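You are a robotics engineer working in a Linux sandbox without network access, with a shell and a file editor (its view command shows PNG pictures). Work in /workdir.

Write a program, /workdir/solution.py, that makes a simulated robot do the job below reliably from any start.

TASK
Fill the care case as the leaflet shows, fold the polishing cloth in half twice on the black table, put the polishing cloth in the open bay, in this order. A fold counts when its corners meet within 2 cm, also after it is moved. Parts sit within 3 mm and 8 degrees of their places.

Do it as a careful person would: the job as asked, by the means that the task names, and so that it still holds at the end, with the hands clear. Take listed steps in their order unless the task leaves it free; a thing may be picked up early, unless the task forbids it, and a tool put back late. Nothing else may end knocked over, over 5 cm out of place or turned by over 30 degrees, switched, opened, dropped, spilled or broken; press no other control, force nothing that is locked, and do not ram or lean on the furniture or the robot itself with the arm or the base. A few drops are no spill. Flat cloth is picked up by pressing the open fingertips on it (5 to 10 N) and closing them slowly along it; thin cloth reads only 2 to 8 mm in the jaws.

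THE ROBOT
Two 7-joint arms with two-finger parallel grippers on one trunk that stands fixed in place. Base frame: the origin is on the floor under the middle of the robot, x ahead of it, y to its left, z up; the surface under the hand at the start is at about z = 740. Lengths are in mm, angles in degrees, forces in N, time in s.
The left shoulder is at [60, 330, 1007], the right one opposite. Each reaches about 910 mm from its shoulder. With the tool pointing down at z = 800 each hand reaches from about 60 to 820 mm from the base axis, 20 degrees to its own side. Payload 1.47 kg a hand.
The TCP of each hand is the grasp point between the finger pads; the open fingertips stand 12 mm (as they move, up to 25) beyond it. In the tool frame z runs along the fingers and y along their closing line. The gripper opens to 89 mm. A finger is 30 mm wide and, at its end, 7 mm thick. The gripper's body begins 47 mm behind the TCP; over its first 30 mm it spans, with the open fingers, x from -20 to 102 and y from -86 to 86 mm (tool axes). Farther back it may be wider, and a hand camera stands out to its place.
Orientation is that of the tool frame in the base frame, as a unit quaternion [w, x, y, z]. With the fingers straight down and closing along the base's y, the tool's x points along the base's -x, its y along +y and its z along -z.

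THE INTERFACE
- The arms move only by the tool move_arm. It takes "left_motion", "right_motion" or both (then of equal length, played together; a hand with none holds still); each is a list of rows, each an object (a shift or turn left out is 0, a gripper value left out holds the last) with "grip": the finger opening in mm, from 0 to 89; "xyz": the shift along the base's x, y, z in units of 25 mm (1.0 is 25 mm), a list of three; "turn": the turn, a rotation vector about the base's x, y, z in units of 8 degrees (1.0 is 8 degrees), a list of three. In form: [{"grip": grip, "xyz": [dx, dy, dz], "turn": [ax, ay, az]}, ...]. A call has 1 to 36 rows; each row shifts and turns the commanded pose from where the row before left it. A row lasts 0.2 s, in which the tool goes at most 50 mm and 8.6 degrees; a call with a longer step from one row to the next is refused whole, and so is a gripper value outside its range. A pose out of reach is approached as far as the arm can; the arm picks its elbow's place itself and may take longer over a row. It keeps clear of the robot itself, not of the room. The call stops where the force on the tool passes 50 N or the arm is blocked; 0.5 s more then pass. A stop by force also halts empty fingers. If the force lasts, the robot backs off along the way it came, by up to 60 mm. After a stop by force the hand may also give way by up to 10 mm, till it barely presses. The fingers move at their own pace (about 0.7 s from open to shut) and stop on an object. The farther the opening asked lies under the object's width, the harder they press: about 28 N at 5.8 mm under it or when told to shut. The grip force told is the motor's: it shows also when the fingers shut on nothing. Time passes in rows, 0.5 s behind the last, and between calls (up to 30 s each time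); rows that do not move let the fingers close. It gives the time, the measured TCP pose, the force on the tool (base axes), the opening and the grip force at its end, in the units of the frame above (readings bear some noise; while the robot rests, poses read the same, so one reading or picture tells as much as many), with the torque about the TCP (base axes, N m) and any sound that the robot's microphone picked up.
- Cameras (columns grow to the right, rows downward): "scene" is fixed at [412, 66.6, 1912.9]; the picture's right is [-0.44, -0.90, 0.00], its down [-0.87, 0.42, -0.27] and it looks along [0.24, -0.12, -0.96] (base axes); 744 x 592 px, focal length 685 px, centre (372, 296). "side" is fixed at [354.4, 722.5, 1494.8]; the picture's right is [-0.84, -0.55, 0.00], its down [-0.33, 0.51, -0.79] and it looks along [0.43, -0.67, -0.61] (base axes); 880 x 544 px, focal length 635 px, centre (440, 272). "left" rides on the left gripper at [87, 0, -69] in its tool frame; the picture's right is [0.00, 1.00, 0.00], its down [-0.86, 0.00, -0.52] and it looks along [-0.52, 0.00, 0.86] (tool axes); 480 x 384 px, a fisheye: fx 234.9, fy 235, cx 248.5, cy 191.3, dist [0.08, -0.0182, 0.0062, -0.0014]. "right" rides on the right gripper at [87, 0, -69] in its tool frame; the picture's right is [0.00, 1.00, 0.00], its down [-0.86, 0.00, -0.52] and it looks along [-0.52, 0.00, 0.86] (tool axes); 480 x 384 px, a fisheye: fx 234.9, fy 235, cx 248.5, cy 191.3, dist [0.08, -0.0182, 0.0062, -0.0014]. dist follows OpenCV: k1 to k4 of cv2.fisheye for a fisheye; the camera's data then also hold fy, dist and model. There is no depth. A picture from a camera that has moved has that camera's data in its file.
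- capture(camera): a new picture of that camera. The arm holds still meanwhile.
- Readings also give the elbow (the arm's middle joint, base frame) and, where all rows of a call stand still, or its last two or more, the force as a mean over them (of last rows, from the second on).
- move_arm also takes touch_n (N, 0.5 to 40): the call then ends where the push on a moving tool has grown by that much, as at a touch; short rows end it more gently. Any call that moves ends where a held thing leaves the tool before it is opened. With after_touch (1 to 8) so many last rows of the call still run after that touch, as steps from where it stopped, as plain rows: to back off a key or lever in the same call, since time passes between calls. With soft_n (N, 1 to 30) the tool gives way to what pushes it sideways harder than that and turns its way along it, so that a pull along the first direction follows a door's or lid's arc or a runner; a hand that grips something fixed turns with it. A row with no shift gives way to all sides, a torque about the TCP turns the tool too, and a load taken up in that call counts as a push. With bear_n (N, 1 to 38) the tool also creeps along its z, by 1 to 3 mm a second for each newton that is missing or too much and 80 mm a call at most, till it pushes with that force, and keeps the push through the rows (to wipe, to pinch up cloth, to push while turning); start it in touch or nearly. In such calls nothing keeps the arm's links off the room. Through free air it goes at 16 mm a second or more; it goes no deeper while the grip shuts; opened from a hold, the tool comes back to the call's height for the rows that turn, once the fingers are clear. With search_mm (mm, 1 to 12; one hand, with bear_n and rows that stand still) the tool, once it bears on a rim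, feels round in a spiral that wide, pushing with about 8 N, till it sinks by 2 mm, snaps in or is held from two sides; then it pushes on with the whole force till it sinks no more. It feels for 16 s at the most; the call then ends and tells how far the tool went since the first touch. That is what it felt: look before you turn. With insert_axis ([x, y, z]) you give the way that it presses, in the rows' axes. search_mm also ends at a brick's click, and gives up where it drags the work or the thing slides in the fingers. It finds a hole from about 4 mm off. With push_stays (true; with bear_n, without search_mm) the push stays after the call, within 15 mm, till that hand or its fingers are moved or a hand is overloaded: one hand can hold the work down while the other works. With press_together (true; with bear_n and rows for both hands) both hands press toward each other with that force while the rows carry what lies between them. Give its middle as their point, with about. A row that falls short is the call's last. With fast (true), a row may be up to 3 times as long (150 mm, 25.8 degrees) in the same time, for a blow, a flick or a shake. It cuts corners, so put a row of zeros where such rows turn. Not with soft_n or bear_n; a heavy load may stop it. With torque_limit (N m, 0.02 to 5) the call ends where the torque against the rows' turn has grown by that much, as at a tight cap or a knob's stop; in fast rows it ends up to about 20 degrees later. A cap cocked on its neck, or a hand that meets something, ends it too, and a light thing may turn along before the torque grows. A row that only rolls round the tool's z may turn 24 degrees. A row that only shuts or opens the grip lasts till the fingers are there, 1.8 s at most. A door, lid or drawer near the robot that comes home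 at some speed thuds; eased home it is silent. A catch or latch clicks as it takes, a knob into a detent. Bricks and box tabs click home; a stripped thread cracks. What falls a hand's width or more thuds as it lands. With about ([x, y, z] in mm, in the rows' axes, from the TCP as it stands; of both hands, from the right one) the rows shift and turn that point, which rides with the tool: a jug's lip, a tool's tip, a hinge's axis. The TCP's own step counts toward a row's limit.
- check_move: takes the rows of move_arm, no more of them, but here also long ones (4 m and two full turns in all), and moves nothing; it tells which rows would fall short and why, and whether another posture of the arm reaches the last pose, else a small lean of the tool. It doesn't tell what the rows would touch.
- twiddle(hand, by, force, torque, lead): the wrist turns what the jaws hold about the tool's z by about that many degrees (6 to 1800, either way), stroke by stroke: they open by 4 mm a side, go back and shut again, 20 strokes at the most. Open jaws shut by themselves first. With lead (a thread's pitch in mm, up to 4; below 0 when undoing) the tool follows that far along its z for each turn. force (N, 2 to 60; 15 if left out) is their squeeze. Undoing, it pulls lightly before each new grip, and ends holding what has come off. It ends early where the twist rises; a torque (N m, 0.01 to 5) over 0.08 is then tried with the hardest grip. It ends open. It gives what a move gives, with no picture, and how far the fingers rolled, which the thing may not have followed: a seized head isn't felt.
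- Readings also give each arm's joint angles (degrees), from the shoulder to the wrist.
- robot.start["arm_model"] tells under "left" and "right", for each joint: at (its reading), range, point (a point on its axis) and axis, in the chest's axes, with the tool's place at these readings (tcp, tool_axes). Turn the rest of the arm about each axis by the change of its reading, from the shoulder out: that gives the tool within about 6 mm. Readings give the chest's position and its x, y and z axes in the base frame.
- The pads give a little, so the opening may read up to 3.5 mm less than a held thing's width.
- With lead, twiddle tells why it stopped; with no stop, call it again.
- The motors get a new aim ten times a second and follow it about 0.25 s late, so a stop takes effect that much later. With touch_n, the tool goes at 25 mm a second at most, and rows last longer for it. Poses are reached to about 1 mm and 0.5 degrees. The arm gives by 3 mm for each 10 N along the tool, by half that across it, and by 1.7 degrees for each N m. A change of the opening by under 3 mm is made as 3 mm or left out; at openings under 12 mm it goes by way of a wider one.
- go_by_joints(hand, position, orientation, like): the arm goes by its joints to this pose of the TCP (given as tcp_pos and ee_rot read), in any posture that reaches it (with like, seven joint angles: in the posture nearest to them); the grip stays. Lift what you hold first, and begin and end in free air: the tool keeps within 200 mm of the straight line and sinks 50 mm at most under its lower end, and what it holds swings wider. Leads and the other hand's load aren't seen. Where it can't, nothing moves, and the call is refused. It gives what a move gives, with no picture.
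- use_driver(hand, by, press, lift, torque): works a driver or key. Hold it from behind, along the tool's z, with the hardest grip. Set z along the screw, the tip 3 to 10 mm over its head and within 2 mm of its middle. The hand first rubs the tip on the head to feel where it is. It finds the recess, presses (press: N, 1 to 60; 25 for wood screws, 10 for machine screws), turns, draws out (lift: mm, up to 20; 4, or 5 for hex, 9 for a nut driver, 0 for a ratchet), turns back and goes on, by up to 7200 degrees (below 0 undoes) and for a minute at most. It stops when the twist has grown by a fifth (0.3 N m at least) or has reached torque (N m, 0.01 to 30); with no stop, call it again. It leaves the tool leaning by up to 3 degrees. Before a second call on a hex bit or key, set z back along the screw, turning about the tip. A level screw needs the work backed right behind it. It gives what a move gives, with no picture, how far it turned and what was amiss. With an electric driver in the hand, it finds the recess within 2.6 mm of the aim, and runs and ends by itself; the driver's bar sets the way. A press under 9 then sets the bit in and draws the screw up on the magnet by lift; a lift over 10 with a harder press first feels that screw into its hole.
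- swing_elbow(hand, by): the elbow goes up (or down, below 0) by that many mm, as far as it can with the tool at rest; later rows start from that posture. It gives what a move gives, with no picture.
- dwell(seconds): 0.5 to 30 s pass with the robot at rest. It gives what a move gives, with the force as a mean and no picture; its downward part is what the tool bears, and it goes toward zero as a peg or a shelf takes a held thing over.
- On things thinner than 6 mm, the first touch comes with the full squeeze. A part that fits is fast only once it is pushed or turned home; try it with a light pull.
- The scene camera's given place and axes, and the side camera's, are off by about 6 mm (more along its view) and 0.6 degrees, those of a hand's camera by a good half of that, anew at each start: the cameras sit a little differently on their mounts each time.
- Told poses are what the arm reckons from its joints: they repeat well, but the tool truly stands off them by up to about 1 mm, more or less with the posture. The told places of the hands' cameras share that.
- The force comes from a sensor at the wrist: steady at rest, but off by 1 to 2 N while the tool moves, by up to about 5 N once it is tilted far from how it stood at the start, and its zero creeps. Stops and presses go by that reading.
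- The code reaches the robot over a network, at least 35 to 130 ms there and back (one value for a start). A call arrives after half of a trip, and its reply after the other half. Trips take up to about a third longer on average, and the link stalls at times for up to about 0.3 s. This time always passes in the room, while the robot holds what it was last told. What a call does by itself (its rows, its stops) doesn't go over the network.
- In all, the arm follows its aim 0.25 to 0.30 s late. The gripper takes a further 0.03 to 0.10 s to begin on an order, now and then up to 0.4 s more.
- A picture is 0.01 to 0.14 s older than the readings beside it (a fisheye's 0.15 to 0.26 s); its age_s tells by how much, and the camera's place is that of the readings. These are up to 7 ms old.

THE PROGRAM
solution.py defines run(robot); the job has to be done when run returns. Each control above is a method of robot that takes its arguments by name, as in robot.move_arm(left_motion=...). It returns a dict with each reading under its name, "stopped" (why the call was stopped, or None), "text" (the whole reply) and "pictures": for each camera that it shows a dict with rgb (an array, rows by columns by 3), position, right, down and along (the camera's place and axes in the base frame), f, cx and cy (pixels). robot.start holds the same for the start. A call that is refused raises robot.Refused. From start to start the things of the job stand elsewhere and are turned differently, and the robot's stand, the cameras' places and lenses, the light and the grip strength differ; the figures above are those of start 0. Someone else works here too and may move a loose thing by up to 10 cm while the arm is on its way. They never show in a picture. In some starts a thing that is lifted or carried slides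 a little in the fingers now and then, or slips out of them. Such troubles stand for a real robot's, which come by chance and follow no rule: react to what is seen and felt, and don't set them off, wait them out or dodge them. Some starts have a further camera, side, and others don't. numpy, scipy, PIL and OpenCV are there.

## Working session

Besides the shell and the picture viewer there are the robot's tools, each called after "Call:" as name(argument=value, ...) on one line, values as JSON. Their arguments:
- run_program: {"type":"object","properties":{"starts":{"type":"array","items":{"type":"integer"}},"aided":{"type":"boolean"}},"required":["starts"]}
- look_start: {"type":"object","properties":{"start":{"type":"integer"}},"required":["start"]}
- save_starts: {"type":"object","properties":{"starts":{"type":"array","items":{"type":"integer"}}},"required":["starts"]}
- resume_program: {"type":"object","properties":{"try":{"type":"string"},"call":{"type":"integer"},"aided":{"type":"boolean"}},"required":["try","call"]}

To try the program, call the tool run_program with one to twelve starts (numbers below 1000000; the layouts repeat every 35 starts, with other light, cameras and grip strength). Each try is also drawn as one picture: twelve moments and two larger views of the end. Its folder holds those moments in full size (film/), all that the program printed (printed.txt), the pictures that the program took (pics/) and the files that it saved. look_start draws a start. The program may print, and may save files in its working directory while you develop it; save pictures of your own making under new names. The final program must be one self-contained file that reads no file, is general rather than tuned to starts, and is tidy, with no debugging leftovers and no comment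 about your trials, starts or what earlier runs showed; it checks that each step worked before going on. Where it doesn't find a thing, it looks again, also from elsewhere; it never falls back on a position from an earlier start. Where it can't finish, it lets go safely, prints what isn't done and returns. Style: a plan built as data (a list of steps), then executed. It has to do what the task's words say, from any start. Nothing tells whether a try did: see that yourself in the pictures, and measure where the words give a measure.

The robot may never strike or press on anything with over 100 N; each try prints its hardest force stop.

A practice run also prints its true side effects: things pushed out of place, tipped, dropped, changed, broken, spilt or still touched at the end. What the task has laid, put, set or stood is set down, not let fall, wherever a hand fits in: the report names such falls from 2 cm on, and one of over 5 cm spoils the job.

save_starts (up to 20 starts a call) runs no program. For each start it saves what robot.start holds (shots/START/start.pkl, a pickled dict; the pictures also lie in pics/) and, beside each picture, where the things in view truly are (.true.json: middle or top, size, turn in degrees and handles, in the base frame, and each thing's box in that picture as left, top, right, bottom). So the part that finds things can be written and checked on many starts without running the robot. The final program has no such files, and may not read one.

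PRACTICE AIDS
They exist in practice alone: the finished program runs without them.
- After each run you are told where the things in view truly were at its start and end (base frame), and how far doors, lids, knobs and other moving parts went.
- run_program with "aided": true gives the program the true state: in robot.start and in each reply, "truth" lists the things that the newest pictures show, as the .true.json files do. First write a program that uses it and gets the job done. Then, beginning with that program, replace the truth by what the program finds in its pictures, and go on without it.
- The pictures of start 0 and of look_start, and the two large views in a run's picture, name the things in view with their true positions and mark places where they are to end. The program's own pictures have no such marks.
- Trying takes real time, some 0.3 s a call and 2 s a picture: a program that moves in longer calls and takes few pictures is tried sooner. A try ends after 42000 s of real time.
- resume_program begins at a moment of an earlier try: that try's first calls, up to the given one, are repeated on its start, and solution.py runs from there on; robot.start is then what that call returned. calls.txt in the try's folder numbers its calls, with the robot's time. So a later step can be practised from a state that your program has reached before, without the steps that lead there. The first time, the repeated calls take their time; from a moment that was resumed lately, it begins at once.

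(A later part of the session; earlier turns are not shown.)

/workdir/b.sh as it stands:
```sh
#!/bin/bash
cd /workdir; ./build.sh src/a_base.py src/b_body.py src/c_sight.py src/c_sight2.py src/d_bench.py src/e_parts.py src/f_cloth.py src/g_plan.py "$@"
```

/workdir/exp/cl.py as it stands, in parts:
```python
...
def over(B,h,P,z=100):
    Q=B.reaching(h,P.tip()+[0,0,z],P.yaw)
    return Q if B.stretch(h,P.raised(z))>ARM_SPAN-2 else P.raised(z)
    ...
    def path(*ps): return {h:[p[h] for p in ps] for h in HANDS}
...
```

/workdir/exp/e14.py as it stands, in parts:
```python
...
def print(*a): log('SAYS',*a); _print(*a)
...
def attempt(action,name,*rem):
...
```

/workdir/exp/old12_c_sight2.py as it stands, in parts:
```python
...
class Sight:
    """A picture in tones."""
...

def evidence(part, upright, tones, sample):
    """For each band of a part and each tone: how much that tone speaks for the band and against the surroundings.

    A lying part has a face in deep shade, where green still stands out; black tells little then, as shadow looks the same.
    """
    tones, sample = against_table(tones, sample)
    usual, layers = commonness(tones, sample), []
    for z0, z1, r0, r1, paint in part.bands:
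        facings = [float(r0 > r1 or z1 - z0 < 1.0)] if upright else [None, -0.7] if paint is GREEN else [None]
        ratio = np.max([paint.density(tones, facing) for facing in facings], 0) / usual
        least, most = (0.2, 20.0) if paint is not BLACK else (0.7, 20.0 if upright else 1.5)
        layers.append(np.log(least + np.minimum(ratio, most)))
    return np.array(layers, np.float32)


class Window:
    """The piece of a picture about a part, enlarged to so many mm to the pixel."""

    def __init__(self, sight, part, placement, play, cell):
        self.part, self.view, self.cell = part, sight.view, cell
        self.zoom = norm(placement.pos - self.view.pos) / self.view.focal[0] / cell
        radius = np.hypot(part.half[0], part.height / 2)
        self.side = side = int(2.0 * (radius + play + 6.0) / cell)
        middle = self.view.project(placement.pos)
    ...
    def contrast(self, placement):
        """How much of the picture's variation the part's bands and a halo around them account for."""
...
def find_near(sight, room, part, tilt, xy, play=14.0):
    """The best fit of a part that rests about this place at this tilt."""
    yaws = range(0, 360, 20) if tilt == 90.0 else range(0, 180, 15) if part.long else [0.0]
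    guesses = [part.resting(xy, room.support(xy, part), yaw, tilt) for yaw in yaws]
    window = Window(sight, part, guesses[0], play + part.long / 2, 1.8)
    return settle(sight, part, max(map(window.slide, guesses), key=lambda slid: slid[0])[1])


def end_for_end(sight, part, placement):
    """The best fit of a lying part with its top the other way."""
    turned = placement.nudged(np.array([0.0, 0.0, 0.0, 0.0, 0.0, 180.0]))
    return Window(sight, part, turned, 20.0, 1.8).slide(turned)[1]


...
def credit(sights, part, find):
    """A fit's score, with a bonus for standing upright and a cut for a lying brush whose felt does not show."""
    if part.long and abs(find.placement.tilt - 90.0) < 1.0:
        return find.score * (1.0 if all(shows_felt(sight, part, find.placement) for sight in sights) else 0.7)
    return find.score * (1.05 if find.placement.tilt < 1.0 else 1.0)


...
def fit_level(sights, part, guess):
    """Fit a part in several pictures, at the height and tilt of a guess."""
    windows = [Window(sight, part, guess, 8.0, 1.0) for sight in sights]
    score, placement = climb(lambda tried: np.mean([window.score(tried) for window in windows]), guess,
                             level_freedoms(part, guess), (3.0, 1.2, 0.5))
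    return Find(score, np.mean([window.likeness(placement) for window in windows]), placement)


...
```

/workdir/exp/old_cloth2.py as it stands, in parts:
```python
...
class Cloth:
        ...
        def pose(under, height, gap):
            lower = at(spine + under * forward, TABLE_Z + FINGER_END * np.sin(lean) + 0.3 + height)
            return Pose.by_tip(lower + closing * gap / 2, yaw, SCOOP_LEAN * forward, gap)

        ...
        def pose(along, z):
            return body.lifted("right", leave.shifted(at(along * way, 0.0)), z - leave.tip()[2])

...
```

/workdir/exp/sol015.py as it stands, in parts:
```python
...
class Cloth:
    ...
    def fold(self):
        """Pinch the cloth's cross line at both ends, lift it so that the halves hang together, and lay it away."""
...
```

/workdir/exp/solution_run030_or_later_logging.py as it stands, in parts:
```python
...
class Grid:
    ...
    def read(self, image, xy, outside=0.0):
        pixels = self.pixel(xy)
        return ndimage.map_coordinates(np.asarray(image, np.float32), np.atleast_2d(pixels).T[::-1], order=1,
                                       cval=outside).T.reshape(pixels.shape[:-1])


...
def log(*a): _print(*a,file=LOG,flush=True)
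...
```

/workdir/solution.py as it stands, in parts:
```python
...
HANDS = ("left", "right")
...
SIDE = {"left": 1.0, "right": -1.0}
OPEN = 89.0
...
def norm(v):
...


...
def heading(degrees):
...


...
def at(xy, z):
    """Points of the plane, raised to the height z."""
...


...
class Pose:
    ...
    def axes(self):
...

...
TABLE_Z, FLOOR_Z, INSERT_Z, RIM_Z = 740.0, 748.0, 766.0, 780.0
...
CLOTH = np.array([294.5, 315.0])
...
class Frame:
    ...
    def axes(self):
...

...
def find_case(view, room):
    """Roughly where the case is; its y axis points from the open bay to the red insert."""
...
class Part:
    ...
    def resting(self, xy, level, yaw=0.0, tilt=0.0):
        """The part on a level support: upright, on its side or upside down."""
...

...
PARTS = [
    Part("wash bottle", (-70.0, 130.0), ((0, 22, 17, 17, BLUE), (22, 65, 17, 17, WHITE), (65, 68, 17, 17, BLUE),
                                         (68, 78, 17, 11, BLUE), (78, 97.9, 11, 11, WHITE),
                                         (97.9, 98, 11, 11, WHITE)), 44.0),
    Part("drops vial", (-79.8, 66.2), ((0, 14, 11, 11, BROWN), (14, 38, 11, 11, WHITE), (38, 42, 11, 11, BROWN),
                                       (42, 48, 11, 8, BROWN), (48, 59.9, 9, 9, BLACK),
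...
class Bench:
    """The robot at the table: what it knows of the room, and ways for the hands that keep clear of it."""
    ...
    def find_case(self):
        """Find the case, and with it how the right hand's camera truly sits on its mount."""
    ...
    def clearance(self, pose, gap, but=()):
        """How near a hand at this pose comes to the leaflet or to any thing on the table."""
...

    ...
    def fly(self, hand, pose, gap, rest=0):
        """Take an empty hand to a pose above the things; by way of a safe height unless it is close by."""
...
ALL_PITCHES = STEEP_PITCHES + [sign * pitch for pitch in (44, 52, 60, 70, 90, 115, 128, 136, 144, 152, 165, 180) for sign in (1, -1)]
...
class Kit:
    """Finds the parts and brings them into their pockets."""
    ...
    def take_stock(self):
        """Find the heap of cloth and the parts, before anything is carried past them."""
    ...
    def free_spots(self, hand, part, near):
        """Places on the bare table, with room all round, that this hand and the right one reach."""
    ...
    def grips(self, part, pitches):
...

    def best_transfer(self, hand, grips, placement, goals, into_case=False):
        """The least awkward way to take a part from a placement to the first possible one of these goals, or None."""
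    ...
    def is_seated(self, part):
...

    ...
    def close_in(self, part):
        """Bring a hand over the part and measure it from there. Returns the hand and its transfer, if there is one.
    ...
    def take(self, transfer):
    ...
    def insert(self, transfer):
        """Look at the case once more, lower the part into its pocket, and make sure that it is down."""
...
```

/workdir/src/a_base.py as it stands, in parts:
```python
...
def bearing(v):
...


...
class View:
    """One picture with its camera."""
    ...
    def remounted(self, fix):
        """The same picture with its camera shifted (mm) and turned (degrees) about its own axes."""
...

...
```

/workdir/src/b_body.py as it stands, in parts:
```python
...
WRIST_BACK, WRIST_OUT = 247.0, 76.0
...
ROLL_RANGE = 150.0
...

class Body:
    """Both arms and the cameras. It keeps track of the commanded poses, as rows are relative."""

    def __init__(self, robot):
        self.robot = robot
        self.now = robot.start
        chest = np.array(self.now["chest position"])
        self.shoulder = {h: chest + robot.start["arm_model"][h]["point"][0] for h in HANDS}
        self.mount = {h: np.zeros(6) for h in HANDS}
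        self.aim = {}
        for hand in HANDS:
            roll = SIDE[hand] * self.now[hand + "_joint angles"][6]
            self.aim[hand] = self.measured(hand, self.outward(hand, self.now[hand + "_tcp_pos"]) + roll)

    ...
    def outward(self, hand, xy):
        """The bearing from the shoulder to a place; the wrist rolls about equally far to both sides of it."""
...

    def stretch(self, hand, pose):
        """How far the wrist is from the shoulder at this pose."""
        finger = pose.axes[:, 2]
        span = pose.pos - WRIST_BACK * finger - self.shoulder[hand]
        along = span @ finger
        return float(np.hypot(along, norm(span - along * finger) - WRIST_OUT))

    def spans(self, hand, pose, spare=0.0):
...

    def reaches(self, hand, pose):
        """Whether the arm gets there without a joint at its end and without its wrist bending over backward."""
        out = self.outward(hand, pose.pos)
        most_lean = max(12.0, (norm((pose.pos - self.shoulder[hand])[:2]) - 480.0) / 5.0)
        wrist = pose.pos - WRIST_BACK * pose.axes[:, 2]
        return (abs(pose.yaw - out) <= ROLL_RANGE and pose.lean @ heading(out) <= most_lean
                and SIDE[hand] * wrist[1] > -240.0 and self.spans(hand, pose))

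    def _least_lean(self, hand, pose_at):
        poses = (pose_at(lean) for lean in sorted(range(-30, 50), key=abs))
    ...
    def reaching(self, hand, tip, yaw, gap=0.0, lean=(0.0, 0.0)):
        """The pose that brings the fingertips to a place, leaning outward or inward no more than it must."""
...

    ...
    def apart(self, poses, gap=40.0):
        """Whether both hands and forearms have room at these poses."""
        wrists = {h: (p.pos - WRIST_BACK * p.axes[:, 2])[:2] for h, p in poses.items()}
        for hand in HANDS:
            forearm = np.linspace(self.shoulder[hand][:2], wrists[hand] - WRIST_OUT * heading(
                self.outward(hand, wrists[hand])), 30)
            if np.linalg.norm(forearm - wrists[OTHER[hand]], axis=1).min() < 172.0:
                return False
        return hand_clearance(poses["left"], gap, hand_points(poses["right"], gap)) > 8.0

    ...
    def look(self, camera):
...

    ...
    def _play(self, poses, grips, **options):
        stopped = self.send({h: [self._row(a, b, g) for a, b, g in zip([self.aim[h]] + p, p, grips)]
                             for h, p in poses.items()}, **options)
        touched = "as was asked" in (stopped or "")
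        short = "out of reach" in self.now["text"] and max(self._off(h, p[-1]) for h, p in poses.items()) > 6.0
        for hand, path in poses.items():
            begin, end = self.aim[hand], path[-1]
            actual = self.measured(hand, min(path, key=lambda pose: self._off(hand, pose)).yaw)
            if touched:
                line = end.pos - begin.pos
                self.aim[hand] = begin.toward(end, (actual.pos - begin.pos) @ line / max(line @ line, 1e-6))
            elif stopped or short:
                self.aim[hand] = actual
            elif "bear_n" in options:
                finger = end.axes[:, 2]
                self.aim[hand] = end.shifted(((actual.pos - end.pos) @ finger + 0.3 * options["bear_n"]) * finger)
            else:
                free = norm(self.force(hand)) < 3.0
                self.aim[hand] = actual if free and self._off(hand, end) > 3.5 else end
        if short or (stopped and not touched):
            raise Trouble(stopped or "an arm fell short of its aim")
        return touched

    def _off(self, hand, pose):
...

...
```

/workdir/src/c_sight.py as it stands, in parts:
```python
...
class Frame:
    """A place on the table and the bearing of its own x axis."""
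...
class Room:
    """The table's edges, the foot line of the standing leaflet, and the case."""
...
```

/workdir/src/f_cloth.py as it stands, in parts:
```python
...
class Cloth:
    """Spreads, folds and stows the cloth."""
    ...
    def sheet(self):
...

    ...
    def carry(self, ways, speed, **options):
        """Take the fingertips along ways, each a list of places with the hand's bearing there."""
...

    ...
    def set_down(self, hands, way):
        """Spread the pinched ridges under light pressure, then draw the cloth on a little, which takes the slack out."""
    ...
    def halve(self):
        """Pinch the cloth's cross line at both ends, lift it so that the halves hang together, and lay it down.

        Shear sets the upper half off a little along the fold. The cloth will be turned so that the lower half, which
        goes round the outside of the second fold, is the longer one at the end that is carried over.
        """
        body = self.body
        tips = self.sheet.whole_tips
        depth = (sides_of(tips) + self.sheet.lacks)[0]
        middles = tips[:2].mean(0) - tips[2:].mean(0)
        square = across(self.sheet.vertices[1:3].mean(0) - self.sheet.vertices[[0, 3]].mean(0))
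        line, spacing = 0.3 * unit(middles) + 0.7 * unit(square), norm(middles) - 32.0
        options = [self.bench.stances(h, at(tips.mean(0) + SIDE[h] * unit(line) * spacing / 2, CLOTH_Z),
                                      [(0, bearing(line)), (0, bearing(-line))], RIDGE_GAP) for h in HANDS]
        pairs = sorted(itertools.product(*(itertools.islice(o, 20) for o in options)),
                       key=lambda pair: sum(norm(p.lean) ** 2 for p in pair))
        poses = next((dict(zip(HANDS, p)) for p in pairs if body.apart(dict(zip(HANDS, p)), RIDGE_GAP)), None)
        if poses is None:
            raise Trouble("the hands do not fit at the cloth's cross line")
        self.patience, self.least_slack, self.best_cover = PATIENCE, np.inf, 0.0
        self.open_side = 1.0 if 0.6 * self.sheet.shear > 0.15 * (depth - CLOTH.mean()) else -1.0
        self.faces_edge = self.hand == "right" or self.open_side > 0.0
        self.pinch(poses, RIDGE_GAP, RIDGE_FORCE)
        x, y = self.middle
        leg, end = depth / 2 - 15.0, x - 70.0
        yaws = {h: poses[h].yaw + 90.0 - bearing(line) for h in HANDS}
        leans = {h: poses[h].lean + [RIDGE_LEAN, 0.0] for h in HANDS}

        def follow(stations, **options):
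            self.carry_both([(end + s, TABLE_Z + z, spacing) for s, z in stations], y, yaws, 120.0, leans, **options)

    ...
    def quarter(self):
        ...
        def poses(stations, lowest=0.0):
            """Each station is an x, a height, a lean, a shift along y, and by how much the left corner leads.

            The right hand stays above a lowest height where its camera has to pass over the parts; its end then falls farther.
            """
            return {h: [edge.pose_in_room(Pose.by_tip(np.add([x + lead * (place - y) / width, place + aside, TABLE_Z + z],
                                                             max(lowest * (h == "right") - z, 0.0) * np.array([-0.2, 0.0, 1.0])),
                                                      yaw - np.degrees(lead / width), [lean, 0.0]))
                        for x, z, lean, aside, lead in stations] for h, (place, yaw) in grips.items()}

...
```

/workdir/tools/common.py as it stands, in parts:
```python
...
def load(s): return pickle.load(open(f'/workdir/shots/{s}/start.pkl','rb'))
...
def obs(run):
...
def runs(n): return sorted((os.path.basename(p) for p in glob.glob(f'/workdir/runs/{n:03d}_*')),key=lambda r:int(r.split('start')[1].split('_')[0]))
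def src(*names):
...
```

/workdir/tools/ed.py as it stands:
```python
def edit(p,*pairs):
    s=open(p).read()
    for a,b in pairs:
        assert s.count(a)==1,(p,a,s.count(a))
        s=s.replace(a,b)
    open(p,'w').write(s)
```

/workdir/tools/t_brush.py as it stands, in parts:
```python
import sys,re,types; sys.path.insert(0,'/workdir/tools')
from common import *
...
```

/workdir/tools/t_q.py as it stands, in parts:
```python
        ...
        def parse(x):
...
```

```bash
cd /workdir && python3 - <<'E'
import sys; sys.path.insert(0,'/workdir/tools')
from ed import edit
edit('/workdir/src/f_cloth.py',
("""        self.open_side = 1.0 if 0.6 * self.sheet.shear > 0.15 * (depth - CLOTH.mean()) else -1.0
        self.faces_edge = self.hand == "right" or self.open_side > 0.0
""","""        self.open_side = 1.0 if self.hand == "left" or 0.6 * self.sheet.shear > 0.15 * (depth - CLOTH.mean()) else -1.0
        self.faces_edge = True
"""),
("""        Shear sets the upper half off a little along the fold. The cloth will be turned so that the lower half, which
        goes round the outside of the second fold, is the longer one at the end that is carried over.
""","""        Shear sets the upper half off a little along the fold. For the near edge, the cloth will be turned so that the lower
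        half, which goes round the outside of the second fold, is the longer one at the end that is carried over.
"""),
("np.array([-0.2, 0.0, 1.0])","np.array([-0.4, 0.0, 1.0])"))
edit('/workdir/src/b_body.py',
("""class Body:
    \"\"\"Both arms""","""def wrist_at(pose):
    return pose.pos - WRIST_BACK * pose.axes[:, 2]


class Body:
    \"\"\"Both arms"""),
("""        self.aim = {}
""","""        self.unreached = {h: [] for h in HANDS}
        self.aim = {}
"""),
("""        finger = pose.axes[:, 2]
        span = pose.pos - WRIST_BACK * finger - self.shoulder[hand]
""","""        finger, span = pose.axes[:, 2], wrist_at(pose) - self.shoulder[hand]
"""),
("""        \"\"\"Whether the arm gets there without a joint at its end and without its wrist bending over backward.\"\"\"
        out = self.outward(hand, pose.pos)
""","""        \"\"\"Whether the arm gets there without a joint at its end and without its wrist bending over backward.

        Places of the wrist at which the arm has twice fallen short are kept away from.
        \"\"\"
        out, wrist = self.outward(hand, pose.pos), wrist_at(pose)
"""),
("""        wrist = pose.pos - WRIST_BACK * pose.axes[:, 2]
        return (abs(pose.yaw - out) <= ROLL_RANGE and pose.lean @ heading(out) <= most_lean
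                and SIDE[hand] * wrist[1] > -240.0 and self.spans(hand, pose))
""","""        return (abs(pose.yaw - out) <= ROLL_RANGE and pose.lean @ heading(out) <= most_lean
                and SIDE[hand] * wrist[1] > -240.0 and self.spans(hand, pose)
                and sum(norm(wrist - place) < 60.0 for place in self.unreached[hand]) < 2)
"""),
("""        wrists = {h: (p.pos - WRIST_BACK * p.axes[:, 2])[:2] for h, p in poses.items()}
""","""        wrists = {h: wrist_at(p)[:2] for h, p in poses.items()}
"""),
("""        short = "out of reach" in self.now["text"] and max(self._off(h, p[-1]) for h, p in poses.items()) > 6.0
""","""        short = [h for h, p in poses.items() if "out of reach" in self.now["text"] and self._off(h, p[-1]) > 6.0]
        for hand in short:
            self.unreached[hand].append(wrist_at(poses[hand][-1]))
"""))
E
cat > exp/e16.py <<'E'
def run(robot):
    bench=Bench(robot); kit=Kit(bench); Cloth(bench); body=bench.body
    P=PARTS[5]; N=int(os.getcwd().split('start')[1].split('_')[0]); rng=np.random.default_rng(N)
    bench.find_case(); kit.take_stock()
    def round_views(hand):
        now=kit.places[P]; tip=at(now.pos,TABLE_Z+70.); out=body.outward(hand,tip)
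        for turn in range(-120,121,40):
            p=body.reaching(hand,tip,out+turn)
            if body.reaches(hand,p) and bench.clearance(p,OPEN)>10:
                bench.fly(hand,p,OPEN,rest=1); body.look(hand,'round')
    def one():
        hand,tr=kit.close_in(P); now=kit.places[P]
        round_views(hand)
        goals=[P.resting(xy,TABLE_Z,rng.uniform(0,360),90.) for xy in kit.free_spots(hand,P,now.pos) for _ in range(10)]
        tr=kit.best_transfer(hand,kit.grips(P,ALL_PITCHES),now,goals)
        kit.take(tr); kit.carry(tr); kit.set_down(tr)
    for i in range(3): attempt(one,'lay',kit.let_go)
    for i in range(5):
        if not kit.is_seated(P): attempt(partial(kit.advance,P),'seat',kit.let_go)
    print(kit.is_seated(P))
E
./b.sh exp/e14.py exp/e16.py && python3 -c "import ast;ast.parse(open('solution.py').read())"
```

```text
(no output)
```

Call:
run_program(starts=[99,38,3,8,12,21,30,41,52,60,77,88], aided=true)

```text
start 99: the program ran to its end; ended at 200 s after 113 calls; force stops 0; side effects: none; picture: runs/034_start99/film.png
truly, at the start (base frame, mm): care case middle [455.0, -385.0, 760.0], turned -103.0 degrees; groove wash bottle middle [548.0, 383.0, 789.0], turned -123.0 degrees; stylus drops vial middle [467.0, 406.0, 770.0], turned -74.0 degrees; bubble level middle [366.0, 276.0, 756.0], turned -20.0 degrees; singles adapter middle [680.0, 269.0, 759.0], turned -86.0 degrees; tip putty pot middle [463.0, 169.0, 760.0], turned -116.0 degrees; groove brush middle [276.0, 227.0, 759.0], turned 131.0 degrees; polishing cloth middle [374.0, -26.0, 761.0], its own corners [[337.0, 88.0, 741.0], [346.0, -30.0, 741.0], [460.0, -72.0, 748.0], [310.0, -10.0, 741.0]], 24% lying open; black table top [550.0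, -120.0, 740.0], turned -90.0 degrees; open bay top [396.0, -371.0, 748.0], turned -103.0 degrees; care kit leaflet middle [757.0, -151.0, 873.0], turned -91.0 degrees
truly, at the end (base frame, mm): care case middle [455.0, -385.0, 760.0], turned -103.0 degrees; groove wash bottle middle [548.0, 383.0, 789.0], turned -123.0 degrees; stylus drops vial middle [467.0, 406.0, 770.0], turned -74.0 degrees; bubble level middle [366.0, 276.0, 756.0], turned -20.0 degrees; singles adapter middle [680.0, 269.0, 759.0], turned -86.0 degrees; tip putty pot middle [463.0, 169.0, 760.0], turned -116.0 degrees; groove brush middle [520.0, -401.0, 767.0], turned 77.0 degrees; polishing cloth middle [374.0, -26.0, 761.0], its own corners [[337.0, 88.0, 741.0], [346.0, -30.0, 741.0], [460.0, -72.0, 748.0], [310.0, -10.0, 741.0]], 24% lying open; black table top [550.0, -120.0, 740.0], turned -90.0 degrees; open bay top [396.0, -371.0, 748.0], turned -103.0 degrees; care kit leaflet middle [757.0, -151.0, 873.0], turned -91.0 degrees
lay: 'NoneType' object has no attribute 'hand'
lay: 'NoneType' object has no attribute 'hand'
lay: 'NoneType' object has no attribute 'hand'
True

start 38: the program ran to its end; ended at 291 s after 181 calls; force stops 0; side effects: none; picture: runs/034_start38/film.png
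truly, at the start (base frame, mm): care case middle [523.0, -184.0, 760.0], turned -2.0 degrees; groove wash bottle middle [438.0, 592.0, 789.0], turned -61.0 degrees; stylus drops vial middle [383.0, 299.0, 770.0], turned -146.0 degrees; bubble level middle [541.0, 310.0, 756.0], turned -108.0 degrees; singles adapter middle [752.0, 386.0, 759.0], turned 17.0 degrees; tip putty pot middle [669.0, 584.0, 760.0], turned -111.0 degrees; groove brush middle [492.0, 412.0, 759.0], turned 31.0 degrees; polishing cloth middle [500.0, 155.0, 756.0], its own corners [[479.0, 266.0, 741.0], [499.0, 169.0, 741.0], [604.0, 48.0, 741.0], [392.0, 105.0, 741.0]], 30% lying open; black table top [650.0, 80.0, 740.0], turned -90.0 degrees; open bay top [521.0, -244.0, 748.0], turned -2.0 degrees
truly, at the end (base frame, mm): care case middle [524.0, -183.0, 760.0], turned -2.0 degrees; groove wash bottle middle [438.0, 592.0, 789.0], turned -61.0 degrees; stylus drops vial middle [383.0, 299.0, 770.0], turned -146.0 degrees; bubble level middle [541.0, 310.0, 756.0], turned -108.0 degrees; singles adapter middle [752.0, 386.0, 759.0], turned 17.0 degrees; tip putty pot middle [669.0, 584.0, 760.0], turned -111.0 degrees; groove brush middle [526.0, -117.0, 767.0], turned 178.0 degrees; polishing cloth middle [500.0, 155.0, 755.0], its own corners [[479.0, 266.0, 741.0], [498.0, 169.0, 741.0], [604.0, 48.0, 741.0], [391.0, 105.0, 741.0]], 30% lying open; black table top [650.0, 80.0, 740.0], turned -90.0 degrees; open bay top [522.0, -244.0, 748.0], turned -2.0 degrees; care kit leaflet middle [801.0, 107.0, 873.0], turned -101.0 degrees
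True

start 3: the program ran to its end; ended at 248 s after 153 calls; force stops 0; side effects: none; picture: runs/034_start3/film.png
truly, at the start (base frame, mm): care case middle [523.0, -184.0, 760.0], turned -2.0 degrees; groove wash bottle middle [438.0, 592.0, 789.0], turned -61.0 degrees; stylus drops vial middle [383.0, 299.0, 770.0], turned -146.0 degrees; bubble level middle [541.0, 310.0, 756.0], turned -108.0 degrees; singles adapter middle [752.0, 386.0, 759.0], turned 17.0 degrees; tip putty pot middle [669.0, 584.0, 760.0], turned -111.0 degrees; groove brush middle [492.0, 412.0, 759.0], turned 31.0 degrees; polishing cloth middle [500.0, 155.0, 756.0], its own corners [[479.0, 266.0, 741.0], [499.0, 169.0, 741.0], [604.0, 48.0, 741.0], [392.0, 105.0, 741.0]], 30% lying open; black table top [650.0, 80.0, 740.0], turned -90.0 degrees; open bay top [521.0, -244.0, 748.0], turned -2.0 degrees; care kit leaflet middle [801.0, 107.0, 873.0], turned -101.0 degrees
truly, at the end (base frame, mm): care case middle [523.0, -184.0, 760.0], turned -2.0 degrees; groove wash bottle middle [438.0, 592.0, 789.0], turned -61.0 degrees; stylus drops vial middle [383.0, 299.0, 770.0], turned -146.0 degrees; bubble level middle [541.0, 310.0, 756.0], turned -108.0 degrees; singles adapter middle [752.0, 386.0, 759.0], turned 17.0 degrees; tip putty pot middle [669.0, 584.0, 760.0], turned -111.0 degrees; groove brush middle [525.0, -117.0, 767.0], turned 178.0 degrees; polishing cloth middle [500.0, 155.0, 756.0], its own corners [[479.0, 266.0, 741.0], [498.0, 169.0, 741.0], [604.0, 48.0, 741.0], [392.0, 105.0, 741.0]], 30% lying open; black table top [650.0, 80.0, 740.0], turned -90.0 degrees; open bay top [521.0, -245.0, 748.0], turned -2.0 degrees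; care kit leaflet middle [801.0, 107.0, 873.0], turned -101.0 degrees
True

start 8: the program ran to its end; ended at 264 s after 158 calls; force stops 0; side effects: none; picture: runs/034_start8/film.png
truly, at the start (base frame, mm): care case middle [673.0, -273.0, 760.0], turned 19.0 degrees; groove wash bottle middle [614.0, 468.0, 789.0], turned -74.0 degrees; stylus drops vial middle [480.0, 73.0, 770.0], turned -110.0 degrees; bubble level middle [759.0, 297.0, 756.0], turned 19.0 degrees; singles adapter middle [530.0, 228.0, 759.0], turned 104.0 degrees; tip putty pot middle [607.0, 357.0, 760.0], turned 91.0 degrees; groove brush middle [472.0, 507.0, 759.0], turned 51.0 degrees; polishing cloth middle [617.0, 133.0, 759.0], its own corners [[592.0, 246.0, 741.0], [604.0, 152.0, 741.0], [721.0, 57.0, 741.0], [527.0, 112.0, 741.0]], 26% lying open; black table top [750.0, 80.0, 740.0], turned -90.0 degrees; open bay top [693.0, -331.0, 748.0], turned 19.0 degrees
truly, at the end (base frame, mm): care case middle [673.0, -273.0, 760.0], turned 19.0 degrees; groove wash bottle middle [614.0, 468.0, 789.0], turned -74.0 degrees; stylus drops vial middle [480.0, 73.0, 770.0], turned -110.0 degrees; bubble level middle [759.0, 297.0, 756.0], turned 19.0 degrees; singles adapter middle [530.0, 228.0, 759.0], turned 104.0 degrees; tip putty pot middle [607.0, 357.0, 760.0], turned 91.0 degrees; groove brush middle [652.0, -210.0, 767.0], turned -161.0 degrees; polishing cloth middle [617.0, 133.0, 759.0], its own corners [[592.0, 246.0, 741.0], [604.0, 152.0, 741.0], [721.0, 57.0, 741.0], [527.0, 112.0, 741.0]], 26% lying open; black table top [750.0, 80.0, 740.0], turned -90.0 degrees; open bay top [693.0, -331.0, 748.0], turned 19.0 degrees; care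 kit leaflet middle [983.0, 49.0, 873.0], turned -91.0 degrees
True

start 12: the program ran to its end; ended at 281 s after 162 calls; force stops 0; side effects: none; picture: runs/034_start12/film.png
truly, at the start (base frame, mm): care case middle [628.0, -441.0, 760.0], turned 173.0 degrees; groove wash bottle middle [704.0, 136.0, 789.0], turned 90.0 degrees; stylus drops vial middle [565.0, 202.0, 770.0], turned 65.0 degrees; bubble level middle [726.0, 457.0, 756.0], turned 146.0 degrees; singles adapter middle [480.0, 273.0, 759.0], turned 66.0 degrees; tip putty pot middle [397.0, 137.0, 760.0], turned 139.0 degrees; groove brush middle [573.0, 363.0, 759.0], turned 10.0 degrees; polishing cloth middle [557.0, -46.0, 763.0], its own corners [[556.0, 94.0, 747.0], [566.0, -40.0, 741.0], [619.0, -78.0, 745.0], [497.0, -26.0, 742.0]], 22% lying open; black table top [700.0, -70.0, 740.0], turned -90.0 degrees; open bay top [635.0, -380.0, 748.0], turned 173.0 degrees
truly, at the end (base frame, mm): care case middle [628.0, -441.0, 760.0], turned 173.0 degrees; groove wash bottle middle [704.0, 136.0, 789.0], turned 90.0 degrees; stylus drops vial middle [565.0, 202.0, 770.0], turned 65.0 degrees; bubble level middle [726.0, 457.0, 756.0], turned 146.0 degrees; singles adapter middle [480.0, 273.0, 759.0], turned 66.0 degrees; tip putty pot middle [397.0, 137.0, 760.0], turned 139.0 degrees; groove brush middle [621.0, -506.0, 767.0], turned 173.0 degrees; polishing cloth middle [557.0, -46.0, 763.0], its own corners [[556.0, 94.0, 747.0], [566.0, -40.0, 741.0], [619.0, -78.0, 745.0], [497.0, -26.0, 742.0]], 22% lying open; black table top [700.0, -70.0, 740.0], turned -90.0 degrees; open bay top [635.0, -380.0, 748.0], turned 173.0 degrees
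True

start 21: the program ran to its end; ended at 309 s after 179 calls; force stops 0; side effects: none; picture: runs/034_start21/film.png
truly, at the start (base frame, mm): care case middle [668.0, -547.0, 760.0], turned 53.0 degrees; groove wash bottle middle [515.0, 256.0, 789.0], turned -24.0 degrees; stylus drops vial middle [490.0, 3.0, 770.0], turned 3.0 degrees; bubble level middle [659.0, 22.0, 756.0], turned -173.0 degrees; singles adapter middle [687.0, 145.0, 759.0], turned -125.0 degrees; tip putty pot middle [421.0, 399.0, 760.0], turned -25.0 degrees; groove brush middle [508.0, 386.0, 759.0], turned 135.0 degrees; polishing cloth middle [569.0, -120.0, 759.0], its own corners [[542.0, -6.0, 741.0], [563.0, -103.0, 741.0], [674.0, -241.0, 741.0], [488.0, -124.0, 741.0]], 28% lying open; black table top [700.0, -120.0, 740.0], turned -90.0 degrees; open bay top [717.0, -583.0, 748.0], turned 53.0 degrees
truly, at the end (base frame, mm): care case middle [668.0, -547.0, 760.0], turned 53.0 degrees; groove wash bottle middle [515.0, 256.0, 789.0], turned -24.0 degrees; stylus drops vial middle [490.0, 3.0, 770.0], turned 3.0 degrees; bubble level middle [659.0, 22.0, 756.0], turned -173.0 degrees; singles adapter middle [687.0, 145.0, 759.0], turned -125.0 degrees; tip putty pot middle [421.0, 399.0, 760.0], turned -25.0 degrees; groove brush middle [616.0, -508.0, 767.0], turned 53.0 degrees; polishing cloth middle [569.0, -120.0, 759.0], its own corners [[542.0, -6.0, 741.0], [563.0, -103.0, 741.0], [674.0, -241.0, 741.0], [488.0, -124.0, 741.0]], 28% lying open; black table top [700.0, -120.0, 740.0], turned -90.0 degrees; open bay top [717.0, -583.0, 748.0], turned 53.0 degrees
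True

start 30: the program ran to its end; ended at 317 s after 177 calls; force stops 0; side effects: none; picture: runs/034_start30/film.png
truly, at the start (base frame, mm): care case middle [574.0, -408.0, 760.0], turned 21.0 degrees; groove wash bottle middle [698.0, 319.0, 789.0], turned -176.0 degrees; stylus drops vial middle [508.0, 279.0, 770.0], turned 149.0 degrees; bubble level middle [655.0, 121.0, 756.0], turned -92.0 degrees; singles adapter middle [503.0, 416.0, 759.0], turned 111.0 degrees; tip putty pot middle [414.0, 0.0, 760.0], turned -63.0 degrees; groove brush middle [462.0, 148.0, 759.0], turned 17.0 degrees; polishing cloth middle [559.0, -13.0, 762.0], its own corners [[566.0, 125.0, 748.0], [548.0, -14.0, 741.0], [645.0, -53.0, 741.0], [503.0, 15.0, 748.0]], 20% lying open; black table top [700.0, -70.0, 740.0], turned -90.0 degrees; open bay top [596.0, -465.0, 748.0], turned 21.0 degrees
truly, at the end (base frame, mm): care case middle [574.0, -408.0, 760.0], turned 21.0 degrees; groove wash bottle middle [698.0, 319.0, 789.0], turned -176.0 degrees; stylus drops vial middle [508.0, 279.0, 770.0], turned 149.0 degrees; bubble level middle [655.0, 121.0, 756.0], turned -92.0 degrees; singles adapter middle [503.0, 416.0, 759.0], turned 111.0 degrees; tip putty pot middle [414.0, 0.0, 760.0], turned -63.0 degrees; groove brush middle [550.0, -347.0, 767.0], turned 21.0 degrees; polishing cloth middle [560.0, -13.0, 762.0], its own corners [[568.0, 125.0, 749.0], [548.0, -14.0, 741.0], [645.0, -53.0, 741.0], [503.0, 15.0, 748.0]], 20% lying open; black table top [700.0, -70.0, 740.0], turned -90.0 degrees; open bay top [596.0, -465.0, 748.0], turned 21.0 degrees
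True

start 41: the program ran to its end; ended at 383 s after 206 calls; force stops 0; side effects: none; picture: runs/034_start41/film.png
truly, at the start (base frame, mm): care case middle [561.0, -441.0, 760.0], turned -163.0 degrees; groove wash bottle middle [439.0, 283.0, 789.0], turned -110.0 degrees; stylus drops vial middle [728.0, 19.0, 770.0], turned 132.0 degrees; bubble level middle [391.0, 193.0, 756.0], turned 0.0 degrees; singles adapter middle [631.0, 353.0, 759.0], turned -158.0 degrees; tip putty pot middle [408.0, 89.0, 760.0], turned -75.0 degrees; groove brush middle [641.0, 201.0, 759.0], turned -72.0 degrees; polishing cloth middle [547.0, -52.0, 757.0], its own corners [[515.0, 60.0, 741.0], [537.0, -28.0, 741.0], [657.0, -147.0, 741.0], [467.0, -79.0, 741.0]], 26% lying open; black table top [700.0, -70.0, 740.0], turned -90.0 degrees; open bay top [543.0, -383.0, 748.0], turned -163.0 degrees
truly, at the end (base frame, mm): care case middle [562.0, -441.0, 760.0], turned -163.0 degrees; groove wash bottle middle [439.0, 283.0, 789.0], turned -110.0 degrees; stylus drops vial middle [728.0, 19.0, 770.0], turned 132.0 degrees; bubble level middle [391.0, 193.0, 756.0], turned 0.0 degrees; singles adapter middle [631.0, 353.0, 759.0], turned -158.0 degrees; tip putty pot middle [408.0, 89.0, 760.0], turned -75.0 degrees; groove brush middle [582.0, -503.0, 767.0], turned 17.0 degrees; polishing cloth middle [547.0, -52.0, 757.0], its own corners [[515.0, 60.0, 741.0], [537.0, -28.0, 741.0], [657.0, -147.0, 741.0], [467.0, -79.0, 741.0]], 26% lying open; black table top [700.0, -70.0, 740.0], turned -90.0 degrees; open bay top [543.0, -383.0, 748.0], turned -163.0 degrees
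seat: stopped in row 19 (right hand): the held thing left the tool; the commanded pose is now the measured one
True

start 52: the program ran to its end; ended at 254 s after 153 calls; force stops 0; side effects: none; picture: runs/034_start52/film.png
truly, at the start (base frame, mm): care case middle [609.0, -255.0, 760.0], turned -159.0 degrees; groove wash bottle middle [514.0, 216.0, 789.0], turned -42.0 degrees; stylus drops vial middle [452.0, 485.0, 770.0], turned -79.0 degrees; bubble level middle [828.0, 479.0, 756.0], turned -54.0 degrees; singles adapter middle [711.0, 575.0, 759.0], turned -159.0 degrees; tip putty pot middle [712.0, 376.0, 760.0], turned -46.0 degrees; groove brush middle [517.0, 434.0, 759.0], turned -180.0 degrees; polishing cloth middle [560.0, 131.0, 761.0], its own corners [[516.0, 269.0, 743.0], [556.0, 142.0, 741.0], [657.0, 45.0, 741.0], [505.0, 138.0, 761.0]], 28% lying open; black table top [750.0, 80.0, 740.0], turned -90.0 degrees; open bay top [587.0, -198.0, 748.0], turned -159.0 degrees
truly, at the end (base frame, mm): care case middle [609.0, -255.0, 760.0], turned -159.0 degrees; groove wash bottle middle [514.0, 216.0, 789.0], turned -42.0 degrees; stylus drops vial middle [452.0, 485.0, 770.0], turned -79.0 degrees; bubble level middle [828.0, 479.0, 756.0], turned -54.0 degrees; singles adapter middle [711.0, 575.0, 759.0], turned -159.0 degrees; tip putty pot middle [712.0, 376.0, 760.0], turned -46.0 degrees; groove brush middle [634.0, -316.0, 767.0], turned 22.0 degrees; polishing cloth middle [560.0, 130.0, 761.0], its own corners [[516.0, 268.0, 746.0], [556.0, 142.0, 741.0], [657.0, 45.0, 741.0], [505.0, 136.0, 761.0]], 28% lying open; black table top [750.0, 80.0, 740.0], turned -90.0 degrees; open bay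 top [587.0, -198.0, 748.0], turned -159.0 degrees
True

start 60: the program ran to its end; ended at 259 s after 155 calls; force stops 0; side effects: none; picture: runs/034_start60/film.png
truly, at the start (base frame, mm): care case middle [588.0, -273.0, 760.0], turned -160.0 degrees; groove wash bottle middle [431.0, 502.0, 789.0], turned 94.0 degrees; stylus drops vial middle [531.0, 440.0, 770.0], turned -122.0 degrees; bubble level middle [544.0, 364.0, 756.0], turned -120.0 degrees; singles adapter middle [867.0, 443.0, 759.0], turned -105.0 degrees; tip putty pot middle [512.0, 195.0, 760.0], turned -176.0 degrees; groove brush middle [688.0, 245.0, 759.0], turned 18.0 degrees; polishing cloth middle [611.0, 134.0, 763.0], its own corners [[581.0, 259.0, 742.0], [609.0, 136.0, 741.0], [727.0, 75.0, 752.0], [527.0, 132.0, 741.0]], 21% lying open; black table top [750.0, 80.0, 740.0], turned -90.0 degrees; open bay top [567.0, -215.0, 748.0], turned -160.0 degrees
truly, at the end (base frame, mm): care case middle [588.0, -273.0, 760.0], turned -160.0 degrees; groove wash bottle middle [431.0, 502.0, 789.0], turned 94.0 degrees; stylus drops vial middle [531.0, 440.0, 770.0], turned -122.0 degrees; bubble level middle [544.0, 364.0, 756.0], turned -120.0 degrees; singles adapter middle [867.0, 443.0, 759.0], turned -105.0 degrees; tip putty pot middle [512.0, 195.0, 760.0], turned -176.0 degrees; groove brush middle [611.0, -335.0, 767.0], turned 20.0 degrees; polishing cloth middle [611.0, 134.0, 763.0], its own corners [[581.0, 259.0, 742.0], [609.0, 136.0, 741.0], [726.0, 75.0, 753.0], [526.0, 132.0, 741.0]], 22% lying open; black table top [750.0, 80.0, 740.0], turned -90.0 degrees; open bay top [567.0, -215.0, 748.0], turned -160.0 degrees
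True

start 77: the program ran to its end; ended at 285 s after 157 calls; force stops 0; side effects: none; picture: runs/034_start77/film.png
truly, at the start (base frame, mm): care case middle [704.0, -376.0, 760.0], turned -173.0 degrees; groove wash bottle middle [792.0, 260.0, 789.0], turned 153.0 degrees; stylus drops vial middle [583.0, 297.0, 770.0], turned 147.0 degrees; bubble level middle [549.0, 495.0, 756.0], turned 134.0 degrees; singles adapter middle [622.0, 372.0, 759.0], turned 136.0 degrees; tip putty pot middle [736.0, 412.0, 760.0], turned 29.0 degrees; groove brush middle [518.0, 378.0, 759.0], turned 147.0 degrees; polishing cloth middle [613.0, 9.0, 762.0], its own corners [[561.0, 111.0, 741.0], [623.0, 16.0, 741.0], [703.0, -14.0, 754.0], [546.0, -1.0, 741.0]], 20% lying open; black table top [750.0, -20.0, 740.0], turned -90.0 degrees; open bay top [697.0, -316.0, 748.0], turned -173.0 degrees
truly, at the end (base frame, mm): care case middle [704.0, -376.0, 760.0], turned -173.0 degrees; groove wash bottle middle [792.0, 260.0, 789.0], turned 153.0 degrees; stylus drops vial middle [583.0, 297.0, 770.0], turned 147.0 degrees; bubble level middle [549.0, 495.0, 756.0], turned 134.0 degrees; singles adapter middle [622.0, 372.0, 759.0], turned 136.0 degrees; tip putty pot middle [736.0, 412.0, 760.0], turned 29.0 degrees; groove brush middle [712.0, -442.0, 767.0], turned -174.0 degrees; polishing cloth middle [610.0, 10.0, 759.0], its own corners [[558.0, 111.0, 741.0], [623.0, 16.0, 741.0], [700.0, -14.0, 754.0], [546.0, -1.0, 741.0]], 21% lying open; black table top [750.0, -20.0, 740.0], turned -90.0 degrees; open bay top [697.0, -316.0, 748.0], turned -173.0 degrees
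True

start 88: the program ran to its end; ended at 313 s after 179 calls; force stops 0; side effects: none; picture: runs/034_start88/film.png
truly, at the start (base frame, mm): care case middle [626.0, -256.0, 760.0], turned -55.0 degrees; groove wash bottle middle [708.0, 340.0, 789.0], turned 88.0 degrees; stylus drops vial middle [494.0, 293.0, 770.0], turned -13.0 degrees; bubble level middle [613.0, 352.0, 756.0], turned -61.0 degrees; singles adapter middle [435.0, 277.0, 759.0], turned 166.0 degrees; tip putty pot middle [780.0, 224.0, 760.0], turned -170.0 degrees; groove brush middle [584.0, 488.0, 759.0], turned 28.0 degrees; polishing cloth middle [549.0, 130.0, 761.0], its own corners [[516.0, 244.0, 741.0], [554.0, 137.0, 741.0], [655.0, 49.0, 765.0], [514.0, 143.0, 753.0]], 21% lying open; black table top [700.0, 30.0, 740.0], turned -90.0 degrees; open bay top [576.0, -291.0, 748.0], turned -55.0 degrees
truly, at the end (base frame, mm): care case middle [625.0, -256.0, 760.0], turned -55.0 degrees; groove wash bottle middle [708.0, 340.0, 789.0], turned 88.0 degrees; stylus drops vial middle [494.0, 293.0, 770.0], turned -13.0 degrees; bubble level middle [613.0, 352.0, 756.0], turned -61.0 degrees; singles adapter middle [435.0, 277.0, 759.0], turned 166.0 degrees; tip putty pot middle [780.0, 224.0, 760.0], turned -170.0 degrees; groove brush middle [680.0, -217.0, 767.0], turned 126.0 degrees; polishing cloth middle [549.0, 132.0, 757.0], its own corners [[517.0, 251.0, 741.0], [554.0, 137.0, 741.0], [636.0, 72.0, 759.0], [500.0, 142.0, 744.0]], 22% lying open; black table top [700.0, 30.0, 740.0], turned -90.0 degrees; open bay top [576.0, -291.0, 748.0], turned -55.0 degrees; care kit leaflet middle [947.0, 26.0, 873.0], turned -90.0 degrees
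True
```

```bash
cd /workdir && cat > tools/t_brush.py <<'E'
import sys,re,types; sys.path.insert(0,'/workdir/tools')
from common import *
part=int(sys.argv[1]); tag=sys.argv[2]
S=src()
if tag=='a':
    t=open('/workdir/exp/old12_c_sight2.py').read(); exec(t[t.index('def evidence'):t.index('class Window')],S.__dict__)
P=S.PARTS[5]
cases=[]
for run in runs(34):
    O=obs(run)
    for a,b in zip(O,O[2:]):
        if a['tag']==b['tag']=='round' and all('groove brush' in o['T'] for o in (a,b)) and a['T']['groove brush']['centre']==b['T']['groove brush']['centre']: cases.append((a,b))
res=[]
for a,b in cases[part::2]:
    r=a['room']; room=S.Room(r['near'],-715,775,None,S.Frame(*r['case'])); T=a['T']['groove brush']; xy=np.array(T['centre'][:2])
    si=[S.Sight(S.View(o['pic']).remounted(o['mount'])) for o in (a,b)]
    guesses=[S.find_near(s,room,P,tilt,xy,30.).placement for s in si for tilt in S.TILTS]
    guesses+=[S.end_for_end(s,P,g) for s,g in zip(si,guesses[1::3])]
    fits=[S.fit_level(si,P,g) for g in guesses]
    rows=[(round(f.placement.tilt),f.score,S.credit(si,P,f),np.mean([S.Window(s,P,f.placement,3.,.7).contrast(f.placement) for s in si]),f.placement.pos,S.bearing(f.placement.up)) for f in fits]
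    res.append((a['run'],b['k'],a['cam'],T['tilt'],rows,xy))
pickle.dump(res,open(f'/tmp/br_{tag}{part}.pkl','wb'))
E
for t in a b; do (OMP_NUM_THREADS=1 python3 tools/t_brush.py 0 $t & OMP_NUM_THREADS=1 python3 tools/t_brush.py 1 $t; wait) 2>&1 | tail -3; done
python3 - <<'E'
import pickle,numpy as np
for t in 'ab':
    R=[r for p in (0,1) for r in pickle.load(open(f'/tmp/br_{t}{p}.pkl','rb'))]
    for tt in (0,90):
        q=np.array([max(x[2] for x in r[4] if x[0]==90)/max(x[2] for x in r[4] if x[0]==0) for r in R if abs(r[3]-tt)<10])
        print(t,tt,len(q),'wrong',((q>1)!=(tt==90)).sum(),np.round(np.percentile(q,[0,5,10,25,50,75,90,95,100]),2))
E
```

```text
a 0 70 wrong 0 [0.4  0.48 0.52 0.54 0.62 0.72 0.84 0.89 0.96]
a 90 110 wrong 2 [0.97 1.05 1.09 1.21 1.34 1.52 1.66 1.78 2.17]
b 0 70 wrong 0 [0.39 0.45 0.49 0.53 0.61 0.72 0.79 0.84 0.92]
b 90 110 wrong 9 [0.9  0.97 1.04 1.18 1.3  1.45 1.62 1.74 2.16]
```

```bash
cd /workdir && python3 - <<'E'
import sys; sys.path.insert(0,'/workdir/tools')
from ed import edit
edit('/workdir/tools/t_brush.py',("res=[]\n","""for run in runs(33)+runs(34):
    O=obs(run)
    for a,b in zip(O,O[1:]):
        if a['tag']==b['tag']=='measure' and a['cam']==b['cam'] and all('groove brush' in o['T'] for o in (a,b)):
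            c=np.array(a['T']['groove brush']['centre'])
            if c[2]<761 and all(np.linalg.norm(np.array(o['now'][o['cam']+'_tcp_pos'][:2])-c[:2])<45 for o in (a,b)) and a['T']['groove brush']['centre']==b['T']['groove brush']['centre']: cases.append((a,b))
res=[]
"""))
E
for t in a b; do (OMP_NUM_THREADS=1 python3 tools/t_brush.py 0 $t & OMP_NUM_THREADS=1 python3 tools/t_brush.py 1 $t; wait) 2>&1 | tail -3; done
python3 - <<'E'
import pickle,numpy as np
for t in 'ab':
  R=[r for p in (0,1) for r in pickle.load(open(f'/tmp/br_{t}{p}.pkl','rb'))]
  for name,f in (('credit',lambda x:x[2]),('score',lambda x:x[1]),('c.3',lambda x:max(x[2],1)/(1e-3-x[3])**.3),('c.6',lambda x:max(x[2],1)/(1e-3-x[3])**.6),('c1',lambda x:max(x[2],1)/(1e-3-x[3])**1),('s.6',lambda x:max(x[1],1)/(1e-3-x[3])**.6)):
    q={tt:np.array([max(f(x) for x in r[4] if x[0]==90)/max(f(x) for x in r[4] if x[0]==0) for r in R if abs(r[3]-tt)<10]) for tt in (0,90)}
    best=min(((q[0]>th).sum()+(q[90]<=th).sum(),th) for th in np.arange(.7,1.3,.01))
    print(t,name,len(q[0]),len(q[90]),'wrong',(q[0]>1).sum(),(q[90]<=1).sum(),'best',best[0],round(best[1],2),'up top',np.round(np.sort(q[0])[-5:],2),'lying low',np.round(np.sort(q[90])[:6],2))
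E
```

```text
a credit 113 148 wrong 1 2 best 2 0.96 up top [0.91 0.92 0.96 0.99 1.09] lying low [0.97 0.99 1.   1.01 1.02 1.03]
a score 113 148 wrong 23 0 best 14 1.11 up top [1.2  1.32 1.33 1.34 1.37] lying low [1.01 1.04 1.06 1.07 1.1  1.11]
a c.3 113 148 wrong 0 3 best 0 0.92 up top [0.88 0.89 0.91 0.91 0.92] lying low [0.94 0.95 0.99 1.   1.02 1.04]
a c.6 113 148 wrong 0 8 best 3 0.93 up top [0.83 0.88 0.92 0.93 0.93] lying low [0.83 0.9  0.91 0.95 0.95 0.97]
a c1 113 148 wrong 0 17 best 6 0.7 up top [0.85 0.87 0.91 0.95 0.96] lying low [0.69 0.76 0.79 0.87 0.87 0.9 ]
a s.6 113 148 wrong 7 5 best 10 0.94 up top [1.25 1.32 1.37 1.39 1.39] lying low [0.87 0.95 0.96 0.99 0.99 1.02]
b credit 113 148 wrong 0 11 best 1 0.9 up top [0.85 0.87 0.87 0.89 0.92] lying low [0.9  0.91 0.92 0.95 0.96 0.96]
b score 113 148 wrong 17 4 best 21 0.99 up top [1.15 1.18 1.21 1.34 1.37] lying low [0.95 0.96 0.97 0.99 1.   1.01]
b c.3 113 148 wrong 0 11 best 2 0.82 up top [0.76 0.76 0.81 0.91 0.92] lying low [0.88 0.89 0.9  0.91 0.93 0.93]
b c.6 113 148 wrong 0 18 best 2 0.82 up top [0.75 0.75 0.82 0.91 0.93] lying low [0.84 0.84 0.85 0.89 0.89 0.9 ]
b c1 113 148 wrong 0 25 best 5 0.74 up top [0.74 0.77 0.82 0.91 0.95] lying low [0.7  0.76 0.77 0.79 0.82 0.84]
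b s.6 113 148 wrong 6 11 best 11 0.93 up top [1.12 1.13 1.22 1.37 1.39] lying low [0.88 0.88 0.89 0.94 0.94 0.94]
```

```bash
cd /workdir && cp exp/old12_c_sight2.py src/c_sight2.py && grep -n "^CLOTH\b" src/*.py && python3 - <<'E'
import re,glob,pickle,numpy as np,itertools,os
for run in sorted(glob.glob('runs/02[45]_*')+glob.glob('runs/02[79]_*')+glob.glob('runs/033_*')):
    if not os.path.exists(run+'/log.txt'): continue
    out=[]
    for l in open(run+'/log.txt'):
        m=re.match(r'SEEN 4 (\[.*?\]).* D (-?\d+) (\S+).*pic (\d+)',l)
        if m:
            try: o=pickle.load(open(f'{run}/obs/{int(m[4]):03d}.pkl','rb'))
            except Exception: continue
            c={t['name']:t for t in o['truth']}.get('polishing cloth')
            if not c: continue
            C=np.array(c['own_corners']); sp=max(np.linalg.norm(a-b) for a,b in itertools.combinations(C,2))
            out.append(f"{m[1].replace(' ','')} D{m[2]} -> {sp:.0f}")
    if out: print(run[5:].replace('_start',':'),' | '.join(out[:2]+out[-1:]))
E
```

```text
src/c_sight.py:8:CLOTH = np.array([294.5, 315.0])
033:108 [153,146,157,159] D5 -> 42 | [147,154,150,151] D7 -> 21 | [148,166,146,149] D5 -> 20
033:134 [157,142,155,140] D0 -> 10 | [152,143,153,142] D1 -> 9 | [157,149,149,146] D-15 -> 22
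033:143 [148,149,149,160] D6 -> 23 | [144,155,148,150] D9 -> 18 | [150,165,148,149] D3 -> 19
033:169 [153,137,149,146] D1 -> 11 | [162,137,154,109] D-17 -> 14 | [160,147,109,154] D-48 -> 28
033:204 [144,154,139,153] D-2 -> 17 | [136,151,145,155] D1 -> 20 | [145,139,153,159] D1 -> 20
033:239 [155,144,153,143] D0 -> 12 | [153,144,156,142] D0 -> 14 | [156,146,156,144] D-10 -> 23
033:274 [157,143,154,145] D2 -> 16 | [154,143,155,144] D2 -> 14 | [163,148,143,150] D13 -> 30
033:38 [149,147,145,159] D0 -> 16 | [144,155,149,147] D2 -> 16 | [150,163,160,94] D38 -> 20
033:64 [148,152,144,153] D-4 -> 12 | [145,153,147,154] D-4 -> 8 | [144,156,155,158] D3 -> 11
033:73 [129,155,150,157] D-4 -> 25 | [145,153,144,151] D2 -> 16 | [150,162,143,157] D4 -> 19
```

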